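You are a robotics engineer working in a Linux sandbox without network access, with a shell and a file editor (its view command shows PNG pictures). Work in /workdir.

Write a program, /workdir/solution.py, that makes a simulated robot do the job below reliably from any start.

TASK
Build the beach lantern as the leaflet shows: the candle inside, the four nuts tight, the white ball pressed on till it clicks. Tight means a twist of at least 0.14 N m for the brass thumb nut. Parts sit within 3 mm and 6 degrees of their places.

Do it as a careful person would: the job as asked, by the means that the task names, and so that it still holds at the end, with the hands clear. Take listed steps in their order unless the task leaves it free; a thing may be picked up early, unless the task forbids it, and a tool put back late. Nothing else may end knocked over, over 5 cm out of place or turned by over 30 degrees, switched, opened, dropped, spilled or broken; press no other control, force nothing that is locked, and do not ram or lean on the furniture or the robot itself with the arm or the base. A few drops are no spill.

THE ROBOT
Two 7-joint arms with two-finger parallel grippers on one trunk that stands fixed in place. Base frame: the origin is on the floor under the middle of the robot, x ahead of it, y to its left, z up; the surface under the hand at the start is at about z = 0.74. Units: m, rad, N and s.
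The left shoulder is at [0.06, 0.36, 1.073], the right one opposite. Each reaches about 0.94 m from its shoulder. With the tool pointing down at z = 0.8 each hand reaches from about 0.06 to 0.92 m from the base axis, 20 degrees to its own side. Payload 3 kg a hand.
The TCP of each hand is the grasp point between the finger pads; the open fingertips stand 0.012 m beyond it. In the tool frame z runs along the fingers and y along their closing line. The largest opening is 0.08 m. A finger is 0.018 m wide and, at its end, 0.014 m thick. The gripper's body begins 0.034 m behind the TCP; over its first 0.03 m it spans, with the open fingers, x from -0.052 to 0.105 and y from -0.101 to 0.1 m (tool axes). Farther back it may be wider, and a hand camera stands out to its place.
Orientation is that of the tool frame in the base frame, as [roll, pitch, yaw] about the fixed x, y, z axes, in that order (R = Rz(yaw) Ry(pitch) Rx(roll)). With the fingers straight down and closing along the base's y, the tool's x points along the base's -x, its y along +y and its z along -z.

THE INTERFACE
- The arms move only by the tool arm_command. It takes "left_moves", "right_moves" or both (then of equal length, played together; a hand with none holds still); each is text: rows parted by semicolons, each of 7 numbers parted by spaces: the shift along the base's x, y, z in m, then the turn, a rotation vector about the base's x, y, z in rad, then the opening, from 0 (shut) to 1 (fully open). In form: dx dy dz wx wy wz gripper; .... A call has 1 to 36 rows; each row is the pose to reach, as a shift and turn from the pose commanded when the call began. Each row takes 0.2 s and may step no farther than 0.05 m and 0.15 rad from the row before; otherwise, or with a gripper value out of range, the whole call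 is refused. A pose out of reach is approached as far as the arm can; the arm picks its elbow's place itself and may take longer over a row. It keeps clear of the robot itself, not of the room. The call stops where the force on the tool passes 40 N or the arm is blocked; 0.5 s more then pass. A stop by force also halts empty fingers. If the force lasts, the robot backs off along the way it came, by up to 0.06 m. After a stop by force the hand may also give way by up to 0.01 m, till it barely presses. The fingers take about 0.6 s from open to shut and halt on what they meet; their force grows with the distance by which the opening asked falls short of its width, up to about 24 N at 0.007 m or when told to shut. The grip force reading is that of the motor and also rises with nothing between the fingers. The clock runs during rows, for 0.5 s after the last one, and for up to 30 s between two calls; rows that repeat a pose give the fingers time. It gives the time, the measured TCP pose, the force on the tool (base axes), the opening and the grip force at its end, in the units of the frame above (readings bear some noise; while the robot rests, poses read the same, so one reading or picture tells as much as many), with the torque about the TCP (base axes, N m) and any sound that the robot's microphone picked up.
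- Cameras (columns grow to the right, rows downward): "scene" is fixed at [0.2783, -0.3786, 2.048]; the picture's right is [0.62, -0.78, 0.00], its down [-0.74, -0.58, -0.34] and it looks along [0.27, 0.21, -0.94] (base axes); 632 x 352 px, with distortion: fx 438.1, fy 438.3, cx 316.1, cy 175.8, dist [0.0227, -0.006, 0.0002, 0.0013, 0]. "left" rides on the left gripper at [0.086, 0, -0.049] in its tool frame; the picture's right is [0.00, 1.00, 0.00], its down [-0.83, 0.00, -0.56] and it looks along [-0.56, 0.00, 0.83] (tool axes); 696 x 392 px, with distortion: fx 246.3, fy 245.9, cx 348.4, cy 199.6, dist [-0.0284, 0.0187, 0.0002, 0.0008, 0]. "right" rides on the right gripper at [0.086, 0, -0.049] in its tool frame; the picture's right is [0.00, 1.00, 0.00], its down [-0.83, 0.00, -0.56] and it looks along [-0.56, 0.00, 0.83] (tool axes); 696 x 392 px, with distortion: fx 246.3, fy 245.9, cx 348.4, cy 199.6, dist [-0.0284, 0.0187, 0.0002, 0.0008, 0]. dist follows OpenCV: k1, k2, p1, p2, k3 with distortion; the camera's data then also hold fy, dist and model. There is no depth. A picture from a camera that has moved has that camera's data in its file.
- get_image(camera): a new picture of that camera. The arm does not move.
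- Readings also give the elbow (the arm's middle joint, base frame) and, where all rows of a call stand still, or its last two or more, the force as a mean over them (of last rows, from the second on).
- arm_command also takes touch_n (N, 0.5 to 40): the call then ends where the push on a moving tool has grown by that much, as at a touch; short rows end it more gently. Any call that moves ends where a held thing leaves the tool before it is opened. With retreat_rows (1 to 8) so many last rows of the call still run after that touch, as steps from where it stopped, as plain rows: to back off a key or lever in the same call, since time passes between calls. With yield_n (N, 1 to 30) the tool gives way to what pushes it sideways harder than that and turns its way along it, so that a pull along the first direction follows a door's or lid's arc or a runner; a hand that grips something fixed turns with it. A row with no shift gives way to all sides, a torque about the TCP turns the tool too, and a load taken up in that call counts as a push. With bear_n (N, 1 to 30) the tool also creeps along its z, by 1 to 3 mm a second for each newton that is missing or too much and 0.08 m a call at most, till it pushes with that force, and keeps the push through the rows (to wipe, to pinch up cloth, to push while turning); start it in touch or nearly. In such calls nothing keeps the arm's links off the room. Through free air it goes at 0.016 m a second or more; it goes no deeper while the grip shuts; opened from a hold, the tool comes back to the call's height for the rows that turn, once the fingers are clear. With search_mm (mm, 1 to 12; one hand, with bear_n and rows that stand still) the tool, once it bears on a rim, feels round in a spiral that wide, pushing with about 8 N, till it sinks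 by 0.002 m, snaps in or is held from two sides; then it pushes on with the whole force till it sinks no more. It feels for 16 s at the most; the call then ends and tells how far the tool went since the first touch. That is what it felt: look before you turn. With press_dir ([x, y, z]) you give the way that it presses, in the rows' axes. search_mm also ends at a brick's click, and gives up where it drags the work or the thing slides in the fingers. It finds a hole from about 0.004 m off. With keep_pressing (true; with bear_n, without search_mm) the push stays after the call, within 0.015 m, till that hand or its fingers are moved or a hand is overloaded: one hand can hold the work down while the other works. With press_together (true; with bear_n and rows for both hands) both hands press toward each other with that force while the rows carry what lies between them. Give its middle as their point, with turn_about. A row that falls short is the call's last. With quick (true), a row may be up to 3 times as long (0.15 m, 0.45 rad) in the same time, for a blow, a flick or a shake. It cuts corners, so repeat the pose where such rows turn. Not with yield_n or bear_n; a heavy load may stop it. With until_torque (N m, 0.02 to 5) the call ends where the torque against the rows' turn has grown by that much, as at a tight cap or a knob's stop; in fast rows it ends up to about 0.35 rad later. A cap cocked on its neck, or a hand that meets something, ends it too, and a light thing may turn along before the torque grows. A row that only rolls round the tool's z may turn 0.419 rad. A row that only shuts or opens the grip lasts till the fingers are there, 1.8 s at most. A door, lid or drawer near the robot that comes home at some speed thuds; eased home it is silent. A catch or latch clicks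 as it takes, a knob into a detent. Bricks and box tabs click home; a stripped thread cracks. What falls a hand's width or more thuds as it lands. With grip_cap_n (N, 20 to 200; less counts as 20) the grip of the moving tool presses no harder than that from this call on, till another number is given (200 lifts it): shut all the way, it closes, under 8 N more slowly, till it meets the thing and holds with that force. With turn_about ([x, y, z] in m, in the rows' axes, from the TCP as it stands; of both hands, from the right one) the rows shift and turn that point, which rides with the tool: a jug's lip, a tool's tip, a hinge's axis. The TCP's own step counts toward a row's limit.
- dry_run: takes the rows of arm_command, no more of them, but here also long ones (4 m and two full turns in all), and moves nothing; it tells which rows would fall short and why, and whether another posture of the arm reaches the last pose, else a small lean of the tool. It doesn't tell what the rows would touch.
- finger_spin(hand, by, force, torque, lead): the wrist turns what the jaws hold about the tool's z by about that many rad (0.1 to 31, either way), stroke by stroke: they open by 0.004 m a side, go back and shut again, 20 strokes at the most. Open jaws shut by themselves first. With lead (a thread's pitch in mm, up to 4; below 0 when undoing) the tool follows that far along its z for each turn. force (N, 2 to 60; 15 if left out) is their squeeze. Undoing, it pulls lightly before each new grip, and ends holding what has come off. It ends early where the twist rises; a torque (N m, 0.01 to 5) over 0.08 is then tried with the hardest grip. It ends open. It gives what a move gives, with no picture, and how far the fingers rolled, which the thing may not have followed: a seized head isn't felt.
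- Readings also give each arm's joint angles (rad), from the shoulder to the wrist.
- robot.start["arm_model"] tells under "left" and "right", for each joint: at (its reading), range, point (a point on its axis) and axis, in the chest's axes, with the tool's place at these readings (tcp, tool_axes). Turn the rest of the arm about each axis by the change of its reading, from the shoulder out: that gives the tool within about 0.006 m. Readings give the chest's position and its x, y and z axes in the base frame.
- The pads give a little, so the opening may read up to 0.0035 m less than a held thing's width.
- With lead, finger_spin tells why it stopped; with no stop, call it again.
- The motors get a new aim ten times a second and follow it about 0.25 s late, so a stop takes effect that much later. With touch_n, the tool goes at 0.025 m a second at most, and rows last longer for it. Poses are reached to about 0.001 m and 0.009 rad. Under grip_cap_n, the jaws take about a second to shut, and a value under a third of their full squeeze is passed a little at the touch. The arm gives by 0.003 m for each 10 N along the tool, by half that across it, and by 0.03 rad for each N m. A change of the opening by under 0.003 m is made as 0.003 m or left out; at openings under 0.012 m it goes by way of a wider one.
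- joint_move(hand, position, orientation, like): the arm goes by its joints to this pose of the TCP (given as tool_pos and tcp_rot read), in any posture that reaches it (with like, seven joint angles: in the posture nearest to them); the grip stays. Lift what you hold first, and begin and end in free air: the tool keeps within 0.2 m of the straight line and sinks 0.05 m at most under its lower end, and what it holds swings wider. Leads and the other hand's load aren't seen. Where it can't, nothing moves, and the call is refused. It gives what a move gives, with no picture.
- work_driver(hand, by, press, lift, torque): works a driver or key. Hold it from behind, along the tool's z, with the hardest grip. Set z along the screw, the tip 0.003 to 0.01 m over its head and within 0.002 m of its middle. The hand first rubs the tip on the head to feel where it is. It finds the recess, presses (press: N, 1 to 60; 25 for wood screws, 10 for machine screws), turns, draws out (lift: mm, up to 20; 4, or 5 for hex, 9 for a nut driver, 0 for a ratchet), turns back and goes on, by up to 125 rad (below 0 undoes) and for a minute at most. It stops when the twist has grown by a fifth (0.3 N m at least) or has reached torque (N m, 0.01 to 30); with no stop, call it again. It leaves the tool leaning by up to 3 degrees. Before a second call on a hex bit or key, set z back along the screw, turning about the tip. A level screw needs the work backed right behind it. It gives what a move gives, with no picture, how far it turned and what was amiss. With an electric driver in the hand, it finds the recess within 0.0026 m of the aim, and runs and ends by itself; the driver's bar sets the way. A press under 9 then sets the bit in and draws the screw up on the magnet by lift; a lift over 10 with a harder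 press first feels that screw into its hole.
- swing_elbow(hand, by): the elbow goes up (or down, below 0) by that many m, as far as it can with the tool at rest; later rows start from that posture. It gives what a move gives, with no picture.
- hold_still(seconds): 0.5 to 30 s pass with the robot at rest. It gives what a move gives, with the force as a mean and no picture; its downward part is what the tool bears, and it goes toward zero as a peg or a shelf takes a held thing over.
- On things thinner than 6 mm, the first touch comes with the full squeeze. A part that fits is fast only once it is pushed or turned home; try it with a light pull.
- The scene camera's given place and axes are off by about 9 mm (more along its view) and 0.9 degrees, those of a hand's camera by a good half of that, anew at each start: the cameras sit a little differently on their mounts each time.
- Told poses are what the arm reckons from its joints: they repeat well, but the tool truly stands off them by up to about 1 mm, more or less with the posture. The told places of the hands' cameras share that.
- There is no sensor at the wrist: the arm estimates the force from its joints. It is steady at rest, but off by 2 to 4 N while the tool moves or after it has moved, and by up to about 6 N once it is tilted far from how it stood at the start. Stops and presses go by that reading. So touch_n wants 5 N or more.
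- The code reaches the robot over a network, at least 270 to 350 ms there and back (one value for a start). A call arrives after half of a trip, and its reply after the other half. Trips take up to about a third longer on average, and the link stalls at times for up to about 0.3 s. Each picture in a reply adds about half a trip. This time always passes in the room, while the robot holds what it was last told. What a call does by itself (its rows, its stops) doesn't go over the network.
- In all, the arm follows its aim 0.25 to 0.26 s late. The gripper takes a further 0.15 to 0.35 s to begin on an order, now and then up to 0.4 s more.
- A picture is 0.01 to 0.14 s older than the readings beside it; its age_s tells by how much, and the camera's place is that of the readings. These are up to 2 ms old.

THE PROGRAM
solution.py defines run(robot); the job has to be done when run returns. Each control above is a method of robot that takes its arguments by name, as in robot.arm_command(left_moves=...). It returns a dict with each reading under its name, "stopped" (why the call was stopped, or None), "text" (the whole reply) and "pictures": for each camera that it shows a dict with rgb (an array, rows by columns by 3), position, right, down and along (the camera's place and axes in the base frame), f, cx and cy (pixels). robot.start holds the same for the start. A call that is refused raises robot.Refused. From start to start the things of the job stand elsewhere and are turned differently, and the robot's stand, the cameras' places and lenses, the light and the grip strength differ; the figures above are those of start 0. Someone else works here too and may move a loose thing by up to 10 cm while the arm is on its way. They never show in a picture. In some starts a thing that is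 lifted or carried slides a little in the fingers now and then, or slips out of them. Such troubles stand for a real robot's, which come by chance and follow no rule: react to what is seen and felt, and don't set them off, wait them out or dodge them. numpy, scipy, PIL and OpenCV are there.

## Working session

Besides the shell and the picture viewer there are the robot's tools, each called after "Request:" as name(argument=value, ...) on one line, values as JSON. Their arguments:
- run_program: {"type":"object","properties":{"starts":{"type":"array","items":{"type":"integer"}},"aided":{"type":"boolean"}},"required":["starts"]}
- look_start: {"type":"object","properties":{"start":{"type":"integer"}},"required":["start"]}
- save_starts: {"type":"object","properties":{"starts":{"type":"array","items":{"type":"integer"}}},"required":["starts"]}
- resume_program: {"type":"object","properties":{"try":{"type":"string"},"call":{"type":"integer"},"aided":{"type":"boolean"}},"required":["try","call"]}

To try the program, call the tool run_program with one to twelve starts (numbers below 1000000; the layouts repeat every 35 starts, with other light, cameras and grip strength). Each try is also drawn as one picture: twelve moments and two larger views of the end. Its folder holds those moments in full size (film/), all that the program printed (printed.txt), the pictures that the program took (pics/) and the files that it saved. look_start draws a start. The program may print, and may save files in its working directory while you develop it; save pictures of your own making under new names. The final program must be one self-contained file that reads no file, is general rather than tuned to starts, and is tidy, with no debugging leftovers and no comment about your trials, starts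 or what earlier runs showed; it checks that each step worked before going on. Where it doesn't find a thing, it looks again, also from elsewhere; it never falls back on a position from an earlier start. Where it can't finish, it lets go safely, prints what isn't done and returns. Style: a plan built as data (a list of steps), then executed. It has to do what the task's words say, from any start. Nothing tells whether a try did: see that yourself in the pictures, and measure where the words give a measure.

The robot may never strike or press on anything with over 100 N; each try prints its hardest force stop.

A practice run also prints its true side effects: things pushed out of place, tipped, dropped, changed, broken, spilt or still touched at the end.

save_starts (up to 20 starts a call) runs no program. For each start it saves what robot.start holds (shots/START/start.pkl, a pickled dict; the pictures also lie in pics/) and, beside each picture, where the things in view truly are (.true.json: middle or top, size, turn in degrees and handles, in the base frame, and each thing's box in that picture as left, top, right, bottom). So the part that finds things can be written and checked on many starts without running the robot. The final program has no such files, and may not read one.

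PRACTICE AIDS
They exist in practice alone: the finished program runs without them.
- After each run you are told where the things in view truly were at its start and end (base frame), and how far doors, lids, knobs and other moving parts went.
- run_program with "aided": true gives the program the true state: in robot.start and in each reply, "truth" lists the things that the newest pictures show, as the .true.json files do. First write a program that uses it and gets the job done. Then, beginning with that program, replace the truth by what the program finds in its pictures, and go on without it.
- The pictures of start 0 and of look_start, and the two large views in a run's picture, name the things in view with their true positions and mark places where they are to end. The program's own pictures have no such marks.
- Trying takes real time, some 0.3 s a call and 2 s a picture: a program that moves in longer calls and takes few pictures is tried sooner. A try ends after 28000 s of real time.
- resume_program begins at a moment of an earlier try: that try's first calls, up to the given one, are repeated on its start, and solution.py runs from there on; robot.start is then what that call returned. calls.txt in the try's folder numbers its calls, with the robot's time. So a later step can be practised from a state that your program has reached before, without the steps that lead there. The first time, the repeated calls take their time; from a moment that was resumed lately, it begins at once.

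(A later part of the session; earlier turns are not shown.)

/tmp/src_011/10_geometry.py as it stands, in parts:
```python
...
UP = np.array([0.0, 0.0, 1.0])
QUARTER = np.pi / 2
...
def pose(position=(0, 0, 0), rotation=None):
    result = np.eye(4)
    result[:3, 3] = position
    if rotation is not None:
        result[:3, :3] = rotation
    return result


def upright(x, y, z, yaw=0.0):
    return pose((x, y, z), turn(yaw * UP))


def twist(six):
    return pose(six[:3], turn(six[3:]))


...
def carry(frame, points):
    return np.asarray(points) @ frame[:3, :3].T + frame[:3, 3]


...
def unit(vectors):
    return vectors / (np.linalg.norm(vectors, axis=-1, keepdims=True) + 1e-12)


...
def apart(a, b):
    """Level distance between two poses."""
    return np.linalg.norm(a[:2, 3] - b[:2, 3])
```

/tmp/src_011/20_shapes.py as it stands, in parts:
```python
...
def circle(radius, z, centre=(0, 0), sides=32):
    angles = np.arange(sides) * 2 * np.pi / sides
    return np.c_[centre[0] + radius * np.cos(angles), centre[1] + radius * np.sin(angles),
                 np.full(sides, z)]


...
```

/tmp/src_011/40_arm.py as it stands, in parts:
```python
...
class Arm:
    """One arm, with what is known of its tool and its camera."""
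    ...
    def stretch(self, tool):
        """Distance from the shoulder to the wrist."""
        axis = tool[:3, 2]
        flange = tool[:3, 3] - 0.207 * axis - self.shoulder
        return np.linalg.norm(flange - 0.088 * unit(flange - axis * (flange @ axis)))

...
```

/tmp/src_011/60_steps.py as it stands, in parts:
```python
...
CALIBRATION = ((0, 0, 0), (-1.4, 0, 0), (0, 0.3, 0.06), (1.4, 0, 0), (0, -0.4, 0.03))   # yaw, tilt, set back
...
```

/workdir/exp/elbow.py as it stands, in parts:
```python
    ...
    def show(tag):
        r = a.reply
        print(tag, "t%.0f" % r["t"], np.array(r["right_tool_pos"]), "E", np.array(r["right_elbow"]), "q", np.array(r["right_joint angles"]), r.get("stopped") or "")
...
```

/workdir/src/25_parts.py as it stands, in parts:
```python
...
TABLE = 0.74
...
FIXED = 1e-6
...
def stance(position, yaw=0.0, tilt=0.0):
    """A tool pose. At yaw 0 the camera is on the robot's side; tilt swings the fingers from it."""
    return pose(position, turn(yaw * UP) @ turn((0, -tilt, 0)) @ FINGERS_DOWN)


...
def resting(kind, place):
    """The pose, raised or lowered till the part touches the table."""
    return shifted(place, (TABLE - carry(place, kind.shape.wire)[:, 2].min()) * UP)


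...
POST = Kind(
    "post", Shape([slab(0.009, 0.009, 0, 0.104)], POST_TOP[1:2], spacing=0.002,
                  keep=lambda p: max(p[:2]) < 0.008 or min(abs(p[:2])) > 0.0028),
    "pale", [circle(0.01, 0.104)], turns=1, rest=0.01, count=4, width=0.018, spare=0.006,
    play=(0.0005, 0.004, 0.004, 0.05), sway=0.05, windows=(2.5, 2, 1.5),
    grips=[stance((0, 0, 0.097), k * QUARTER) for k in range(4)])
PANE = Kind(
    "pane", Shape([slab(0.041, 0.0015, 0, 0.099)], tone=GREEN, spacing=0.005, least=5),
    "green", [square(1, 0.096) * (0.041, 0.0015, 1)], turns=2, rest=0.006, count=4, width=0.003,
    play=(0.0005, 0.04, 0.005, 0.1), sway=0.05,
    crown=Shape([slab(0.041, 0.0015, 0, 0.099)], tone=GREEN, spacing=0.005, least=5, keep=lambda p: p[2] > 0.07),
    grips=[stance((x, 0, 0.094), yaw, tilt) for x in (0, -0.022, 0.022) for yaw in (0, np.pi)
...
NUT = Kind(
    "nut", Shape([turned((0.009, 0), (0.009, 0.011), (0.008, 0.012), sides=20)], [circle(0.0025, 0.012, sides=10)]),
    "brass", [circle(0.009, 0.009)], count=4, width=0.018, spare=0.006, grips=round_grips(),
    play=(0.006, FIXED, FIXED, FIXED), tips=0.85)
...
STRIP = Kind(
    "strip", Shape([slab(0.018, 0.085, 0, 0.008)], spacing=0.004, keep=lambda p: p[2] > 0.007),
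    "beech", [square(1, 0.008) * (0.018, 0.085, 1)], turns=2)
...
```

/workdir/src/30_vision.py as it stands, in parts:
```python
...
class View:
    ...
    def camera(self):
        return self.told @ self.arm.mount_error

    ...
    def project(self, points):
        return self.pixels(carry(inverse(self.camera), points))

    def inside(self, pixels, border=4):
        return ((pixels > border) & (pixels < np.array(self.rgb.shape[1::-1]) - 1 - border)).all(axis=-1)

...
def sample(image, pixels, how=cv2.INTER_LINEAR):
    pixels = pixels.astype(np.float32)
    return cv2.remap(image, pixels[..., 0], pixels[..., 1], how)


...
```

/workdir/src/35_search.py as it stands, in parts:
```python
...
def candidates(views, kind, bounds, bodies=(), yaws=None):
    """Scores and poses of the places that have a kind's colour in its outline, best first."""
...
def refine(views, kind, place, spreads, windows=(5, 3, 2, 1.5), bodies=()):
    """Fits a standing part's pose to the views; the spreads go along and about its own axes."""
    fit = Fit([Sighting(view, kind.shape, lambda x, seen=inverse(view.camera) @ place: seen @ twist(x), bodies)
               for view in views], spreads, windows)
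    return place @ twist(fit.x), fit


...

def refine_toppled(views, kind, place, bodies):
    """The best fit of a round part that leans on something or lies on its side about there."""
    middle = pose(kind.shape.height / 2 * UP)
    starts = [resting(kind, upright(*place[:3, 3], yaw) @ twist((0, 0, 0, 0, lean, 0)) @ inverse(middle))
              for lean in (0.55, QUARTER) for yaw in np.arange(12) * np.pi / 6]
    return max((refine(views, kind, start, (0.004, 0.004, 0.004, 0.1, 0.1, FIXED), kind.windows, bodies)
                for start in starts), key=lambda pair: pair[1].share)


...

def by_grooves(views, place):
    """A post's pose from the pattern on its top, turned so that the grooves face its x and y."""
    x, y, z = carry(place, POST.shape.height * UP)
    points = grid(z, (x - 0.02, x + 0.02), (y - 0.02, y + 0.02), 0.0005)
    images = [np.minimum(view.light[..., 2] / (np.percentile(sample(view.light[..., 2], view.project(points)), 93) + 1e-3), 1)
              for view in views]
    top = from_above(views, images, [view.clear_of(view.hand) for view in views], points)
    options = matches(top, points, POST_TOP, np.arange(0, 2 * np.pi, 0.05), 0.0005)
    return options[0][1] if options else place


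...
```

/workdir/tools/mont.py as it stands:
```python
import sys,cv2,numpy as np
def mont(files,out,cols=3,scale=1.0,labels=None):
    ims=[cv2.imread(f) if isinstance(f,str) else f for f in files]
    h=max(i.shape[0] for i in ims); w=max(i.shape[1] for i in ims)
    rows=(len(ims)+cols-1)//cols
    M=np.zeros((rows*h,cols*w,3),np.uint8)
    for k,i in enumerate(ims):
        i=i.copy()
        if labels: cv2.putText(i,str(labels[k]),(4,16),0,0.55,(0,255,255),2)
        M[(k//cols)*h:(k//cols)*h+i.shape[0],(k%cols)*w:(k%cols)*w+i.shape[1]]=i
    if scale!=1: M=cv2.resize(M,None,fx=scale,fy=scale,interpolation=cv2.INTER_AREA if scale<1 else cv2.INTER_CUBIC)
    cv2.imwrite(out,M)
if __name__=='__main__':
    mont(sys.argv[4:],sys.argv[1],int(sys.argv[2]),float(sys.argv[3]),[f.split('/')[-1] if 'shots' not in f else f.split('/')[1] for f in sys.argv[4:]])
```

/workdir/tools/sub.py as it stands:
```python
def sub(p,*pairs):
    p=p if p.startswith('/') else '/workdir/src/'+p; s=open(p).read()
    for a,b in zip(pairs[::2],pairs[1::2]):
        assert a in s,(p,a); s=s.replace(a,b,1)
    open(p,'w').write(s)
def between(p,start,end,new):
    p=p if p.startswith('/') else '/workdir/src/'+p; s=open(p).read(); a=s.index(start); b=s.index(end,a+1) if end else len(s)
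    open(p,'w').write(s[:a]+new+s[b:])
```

```bash
cd /workdir; ls -t /tmp/*.py | head -5; cat $(ls -t /tmp/*.py | head -1) | head -50; cat runs/012_start30/printed.txt | cut -c1-200 | head -40; tail -5 runs/016_start29/log.txt | cut -c1-200
```

```text
/tmp/p.py
/tmp/r.py
/tmp/h.py
/tmp/z.py
/tmp/v.py
import sys; sys.argv=sys.argv[:1]; __name__='x'
exec(open('/workdir/tools/show.py').read())
six=lambda m: np.r_[m[:3,3]*1e3,np.degrees(turn_vector(m[:3,:3]))].round(1)
ims=[]
for run in ('010_start3','010_start4','010_start16','009_start30'):
    D=dev(run); F=D['fits']; st=D['states'][1][1]; fx=[(Solid(c),p) for c,p in st['fixtures']]
    for i,(how,infos,kind,p0,p1) in enumerate(F):
        if kind!='pane': continue
        V=[getview(run,j) for j in infos]
        if how=='stand':
            if len(V)==1: p=p0
            p,f=refine(V,PANE,p,(0.004,0.004,*PANE.play),(8,5,3,2,1.5),fx)
            print(run[-2:],i,(carry(p,[0,0,.0495])*1e3).round(1),'yaw %.1f lean %.1f'%(np.degrees(yaw_of(p)),np.degrees(p[2,1])),np.round(f.shares,2),f.count,end='\n' if len(V)==2 else ' | ')
            if run[-1]=='3' and i in(46,53,60): ims.append(tile(V[-1],PANE,p))
            nominal=None
        elif p0[2,3]>0.87 or nominal is None:
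            v=V[0]
            if nominal is None: nominal=inverse(v.tool)@p0
            q,f=refine_held(v,PANE,nominal)
            if i<80: print('     held',six(q@inverse(nominal)),'%.2f'%f.share,f.count)
            if (run[-1],i) in(('0',67),('4',73),('3',49)): ims.append(tile(v,PANE,v.tool@q))
mont(ims,'/workdir/view/a.png',3)
at [0.20176, -0.1768, 0.09477, 2.49285, 0.02269, 0.82467, 0.27943]
range [[-2.86234, 2.86234], [-1.72788, 1.72788], [-2.86234, 2.86234], [0.10472, 3.03687], [-2.86234, 2.86234], [-0.57596, 3.12414], [-3.64774, 2.07694]]
point [[0.06, -0.36, 0.0], [0.06, -0.36, 0.0], [0.0055, -0.3711, 0.3111], [0.0832, -0.3473, 0.3255], [0.4076, -0.2522, 0.1255], [0.4076, -0.2522, 0.1255], [0.4922, -0.2279, 0.0185]]
axis [[0.0, 0.0, 1.0], [-0.2004, 0.9797, 0.0], [-0.1724, -0.0353, 0.9844], [-0.2907, 0.9567, -0.0166], [0.706, 0.2027, -0.6786], [-0.276, 0.9611, 0.0], [0.0002, 0.0, -1.0]]
slides [False, False, False, False, False, False, False]
tcp [0.4922, -0.2279, -0.0815]
tool_axes [[-1.0, -0.0002, -0.0002], [-0.0002, 1.0, 0.0], [0.0002, 0.0, -1.0]]
start t0 [ 0.492 -0.228  0.991] E [ 0.083 -0.347  1.399] q [ 0.202 -0.176  0.094  2.492  0.023  0.826  0.279] 
home t2 [ 0.38 -0.38  1.05] E [-0.087 -0.375  1.365] q [ 0.044 -0.721 -0.103  2.779 -0.075  1.082  0.003] 
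mid 0.0 t5 [ 0.48 -0.03  0.95] E [ 0.157 -0.289  1.377] q [ 0.541  0.122  0.126  2.253 -0.024  0.766 -0.766] 
  home t9 [ 0.38 -0.38  1.05] E [-0.086 -0.377  1.365] q [ 0.052 -0.721 -0.108  2.777 -0.082  1.082  0.009] 
mid 1.5 t14 [ 0.48 -0.03  0.95] E [ 0.153 -0.283  1.376] q [ 0.756  0.124 -0.091  2.251  0.021  0.77  -2.297] 
  home t20 [ 0.38  -0.381  1.05 ] E [-0.085 -0.378  1.365] q [ 0.056 -0.717 -0.115  2.775 -0.082  1.086  0.01 ] 
mid -1.5 t23 [ 0.48 -0.03  0.95] E [ 0.163 -0.296  1.376] q [ 0.333  0.129  0.335  2.253 -0.068  0.768  0.766] 
  home t26 [ 0.38 -0.38  1.05] E [-0.086 -0.378  1.365] q [ 0.058 -0.719 -0.117  2.777 -0.086  1.08   0.012] 
mid 3.0 t35 [ 0.48  -0.031  0.95 ] E [ 0.149 -0.278  1.376] q [ 0.909  0.126 -0.246  2.253  0.049  0.768 -3.419] 
  home t43 [ 0.38  -0.381  1.05 ] E [-0.087 -0.381  1.364] q [ 0.072 -0.723 -0.127  2.777 -0.099  1.082  0.024] 
mid -1.2 t46 [ 0.48 -0.03  0.95] E [ 0.161 -0.294  1.376] q [ 0.398  0.127  0.269  2.255 -0.047  0.766  0.45 ] 
  home t49 [ 0.38 -0.38  1.05] E [-0.086 -0.381  1.365] q [ 0.073 -0.719 -0.131  2.777 -0.096  1.082  0.021] 
mid -2.6 t52 [ 0.48  -0.03   0.949] E [ 0.167 -0.301  1.376] q [ 0.185  0.14   0.483  2.251 -0.093  0.771  1.878] 
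  home t55 [ 0.38 -0.38  1.05] E [-0.086 -0.375  1.365] q [ 0.045 -0.721 -0.103  2.779 -0.077  1.08   0.002] 
swing 0.3 t56 [ 0.38 -0.38  1.05] E [-0.086 -0.375  1.365] q [ 0.045 -0.719 -0.103  2.777 -0.079  1.08   0.003] 
t: 56.1
left_tool_pos: [0.5511, 0.1824, 1.0643]
left_tcp_rot: [-3.141, 0.0, -3.141]
left_contact_force: [1.4, 0.3, 0.1]
left_moment: [0.14, 0.08, -0.05]
left_finger_gap: 0.0801
left_finger_force: 0.1
left_joint angles: [0.26, -0.066, 0.086, 2.166, 0.007, 1.042, 0.342]
left_elbow: [0.117, 0.3379, 1.3
swing -0.01 t58 [ 0.38 -0.38  1.05] E [-0.085 -0.427  1.358] q [ 0.272 -0.75  -0.319  2.772 -0.244  1.105  0.143] 
t: 57.5
left_tool_pos: [0.5511, 0.1823, 1.0643]
left_tcp_rot: [-3.141, 0.0, -3.141]
left_contact_force: [1.1, 0.2, 0.0]
left_moment: [0.21, 0.03, -0.07]
left_finger_gap: 0.0801
left_finger_force: 0.2
left_joint angles: [0.26, -0.068, 0.086, 2.166, 0.007, 1.042, 0.342]
[50 78] STEP 0 look over the table
[75 117] RAISED Trouble('the right hand fell short')
[75 117] STEP 0 look over the table
[100 157] RAISED Trouble('the right hand fell short')
[100 157] END
```

```bash
cd /workdir; cp -r src /tmp/src_016; cat > /tmp/e.py <<'EOF'
exec(open('/workdir/tools/sub.py').read())
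between('35_search.py','def refine_toppled','def by_grooves','''def bore_darkness(views, place):
    """How much darker than the face round it a nut's bore looks, where a view sees a face."""
    scores = []
    for view, (height, outward) in itertools.product(views, ((NUT.shape.height, 1), (0, -1))):
        rings = view.project(carry(place, [circle(radius, height, sides=12) for radius in (0.001, 0.0058)]))
        if outward * unit(view.camera[:3, 3] - place[:3, 3]) @ place[:3, 2] > 0.35 and view.inside(rings).all():
            bore, face = np.median(sample(view.light, rings).sum(axis=-1), axis=1)
            scores.append(np.clip(1 - bore / (face + 1e-6), -0.3, 1))
    return sum(scores) / (len(scores) + 0.5)


def refine_nut(views, place, bodies):
    """The best fit of a nut that stands about there, or else leans or lies on its side."""
    def best(starts, spreads):
        fits = [refine(views, NUT, start, spreads, NUT.windows, bodies) for start in starts]
        return max(((fit.share + 0.5 * bore_darkness(views, found), found, fit) for found, fit in fits),
                   key=lambda option: option[0])

    x, y = place[:2, 3]
    score, *standing = best([upright(x, y, TABLE + z) for z in (0, STRIP.shape.height)], (0.008, 0.008, *NUT.play))
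    if score > 1:
        return standing
    middle = pose(-NUT.shape.height / 2 * UP)
    starts = [resting(NUT, upright(x, y, 0, yaw) @ twist((0, 0, 0, 0, lean, 0)) @ middle)
              for lean in (0.55, QUARTER) for yaw in np.arange(12) * np.pi / 6]
    toppled_score, *toppled = best(starts, (0.004, 0.004, 0.001, 0.1, 0.1, FIXED))
    return toppled if toppled_score > score + 0.12 else standing


def find(views, kind, count, bounds, bodies):
    """Up to so many poses at which both the colour and the edges of a kind of part show."""
    found = []
    options = candidates(views, kind, bounds, bodies, yaws=[0.0] if kind is POST else None)
    for score, place in options[:36 if kind is PANE else count + 3]:
        if score > (0.08 if kind is PANE else max(0.3, 0.4 * options[0][0])):
            near = [view for view in views if view.inside(view.project(place[:3, 3]), 10)]
            near = sorted(near, key=lambda view: apart(view.camera, place))[:10] or views[:1]
            hiding = [(solid, at) for solid, at in bodies if apart(at, place) < 0.15]
            place = by_grooves(near, place) if kind is POST else place
            if kind is NUT:
                place, fit = refine_nut(near, place, hiding)
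            else:
                place, fit = refine(near, replace(kind, shape=kind.crown or kind.shape), place,
                                    (0.008, 0.008, *kind.play), kind.windows, hiding)
            if fit.share > (0.5 if kind is PANE else 0.45):
                found.append((fit.share + (kind is not PANE) * score, place))
    chosen = []
    for _, place in sorted(found, key=lambda pair: -pair[0]):
        if all(apart(place, other) > (0.04 if kind is PANE else 0.015) for other in chosen):
            chosen.append(place)
    return chosen[:count]


''')
EOF
python3 /tmp/e.py; time python3 tools/det3.py 015_start5 016_start31 015_start12 015_start18 016_start23 0 1 3 4 7 9 2>&1 | cut -c1-230
```

```text
015_start5 tilt 89 at [ 0.861 -0.035  0.749] ball [array([ 0.642, -0.346])] leaf [ 0.889 -0.03 ] fx 6 17s
016_start31 tilt 89 at [0.742 0.061 0.749] ball [array([ 0.439, -0.118])] leaf [ 0.835 -0.06 ] fx 6 17s
015_start12 pane 2.7 y0|tilt 31 at [ 0.732 -0.157  0.75 ] ball [array([ 0.853, -0.371])] leaf [ 0.885 -0.02 ] fx 6 17s
015_start18 tilt 30 at [ 0.727 -0.312  0.751] ball [array([ 0.566, -0.113])] leaf [ 0.896 -0.079] fx 6 16s
016_start23 tilt 32 at [ 0.78  -0.242  0.75 ] ball [array([ 0.623, -0.398])] leaf [ 0.827 -0.072] fx 6 18s
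0  ball [array([ 0.783, -0.413])] leaf [ 0.846 -0.102] fx 6 16s
1  ball [array([ 0.748, -0.1  ])] leaf [ 0.896 -0.15 ] fx 6 15s
3  ball [array([ 0.883, -0.456])] leaf [ 0.895 -0.049] fx 6 16s
4 post 1.3 y6 ball [array([ 0.569, -0.166])] leaf [ 0.896 -0.051] fx 6 15s
7 pane 2.6 y0 ball [array([ 0.534, -0.351])] leaf [ 0.892 -0.011] fx 6 14s
9  ball [array([ 0.84 , -0.377])] leaf [ 0.937 -0.026] fx 6 13s
real	1m52.310s
user	3m24.400s
sys	0m3.473s
```

```bash
cd /workdir; grep -n "def refine_nut\|def bore_darkness\|def refine_toppled" src/*.py; diff -rq src /tmp/src_016; python3 - <<'EOF'
exec(open('/workdir/tools/data.py').read())
class R: start={f'{h}_{k}':v for h in('left','right') for k,v in (('tool_pos',[0.38,0.38 if h=='left' else -0.38,1.05]),('tcp_rot',[np.pi,0,np.pi]),('finger_gap',0.08),('contact_force',[0,0,0]))}
a=Arm(R,'right'); print('home',a.stretch(a.home))
for d in (0.346,0.42,0.45):
    print(d,[round(a.stretch(stance((0.06+d-back,-0.36,0.93),yaw,tilt)),3) for yaw,tilt,back in CALIBRATION])
EOF
```

```text
src/35_search.py:87:def bore_darkness(views, place):
src/35_search.py:98:def refine_nut(views, place, bodies):
Files src/35_search.py and /tmp/src_016/35_search.py differ
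home 0.2965975509216238
0.346 [np.float64(0.266), np.float64(0.266), np.float64(0.144), np.float64(0.266), np.float64(0.326)]
0.42 [np.float64(0.338), np.float64(0.338), np.float64(0.217), np.float64(0.338), np.float64(0.398)]
0.45 [np.float64(0.368), np.float64(0.368), np.float64(0.246), np.float64(0.368), np.float64(0.427)]
```

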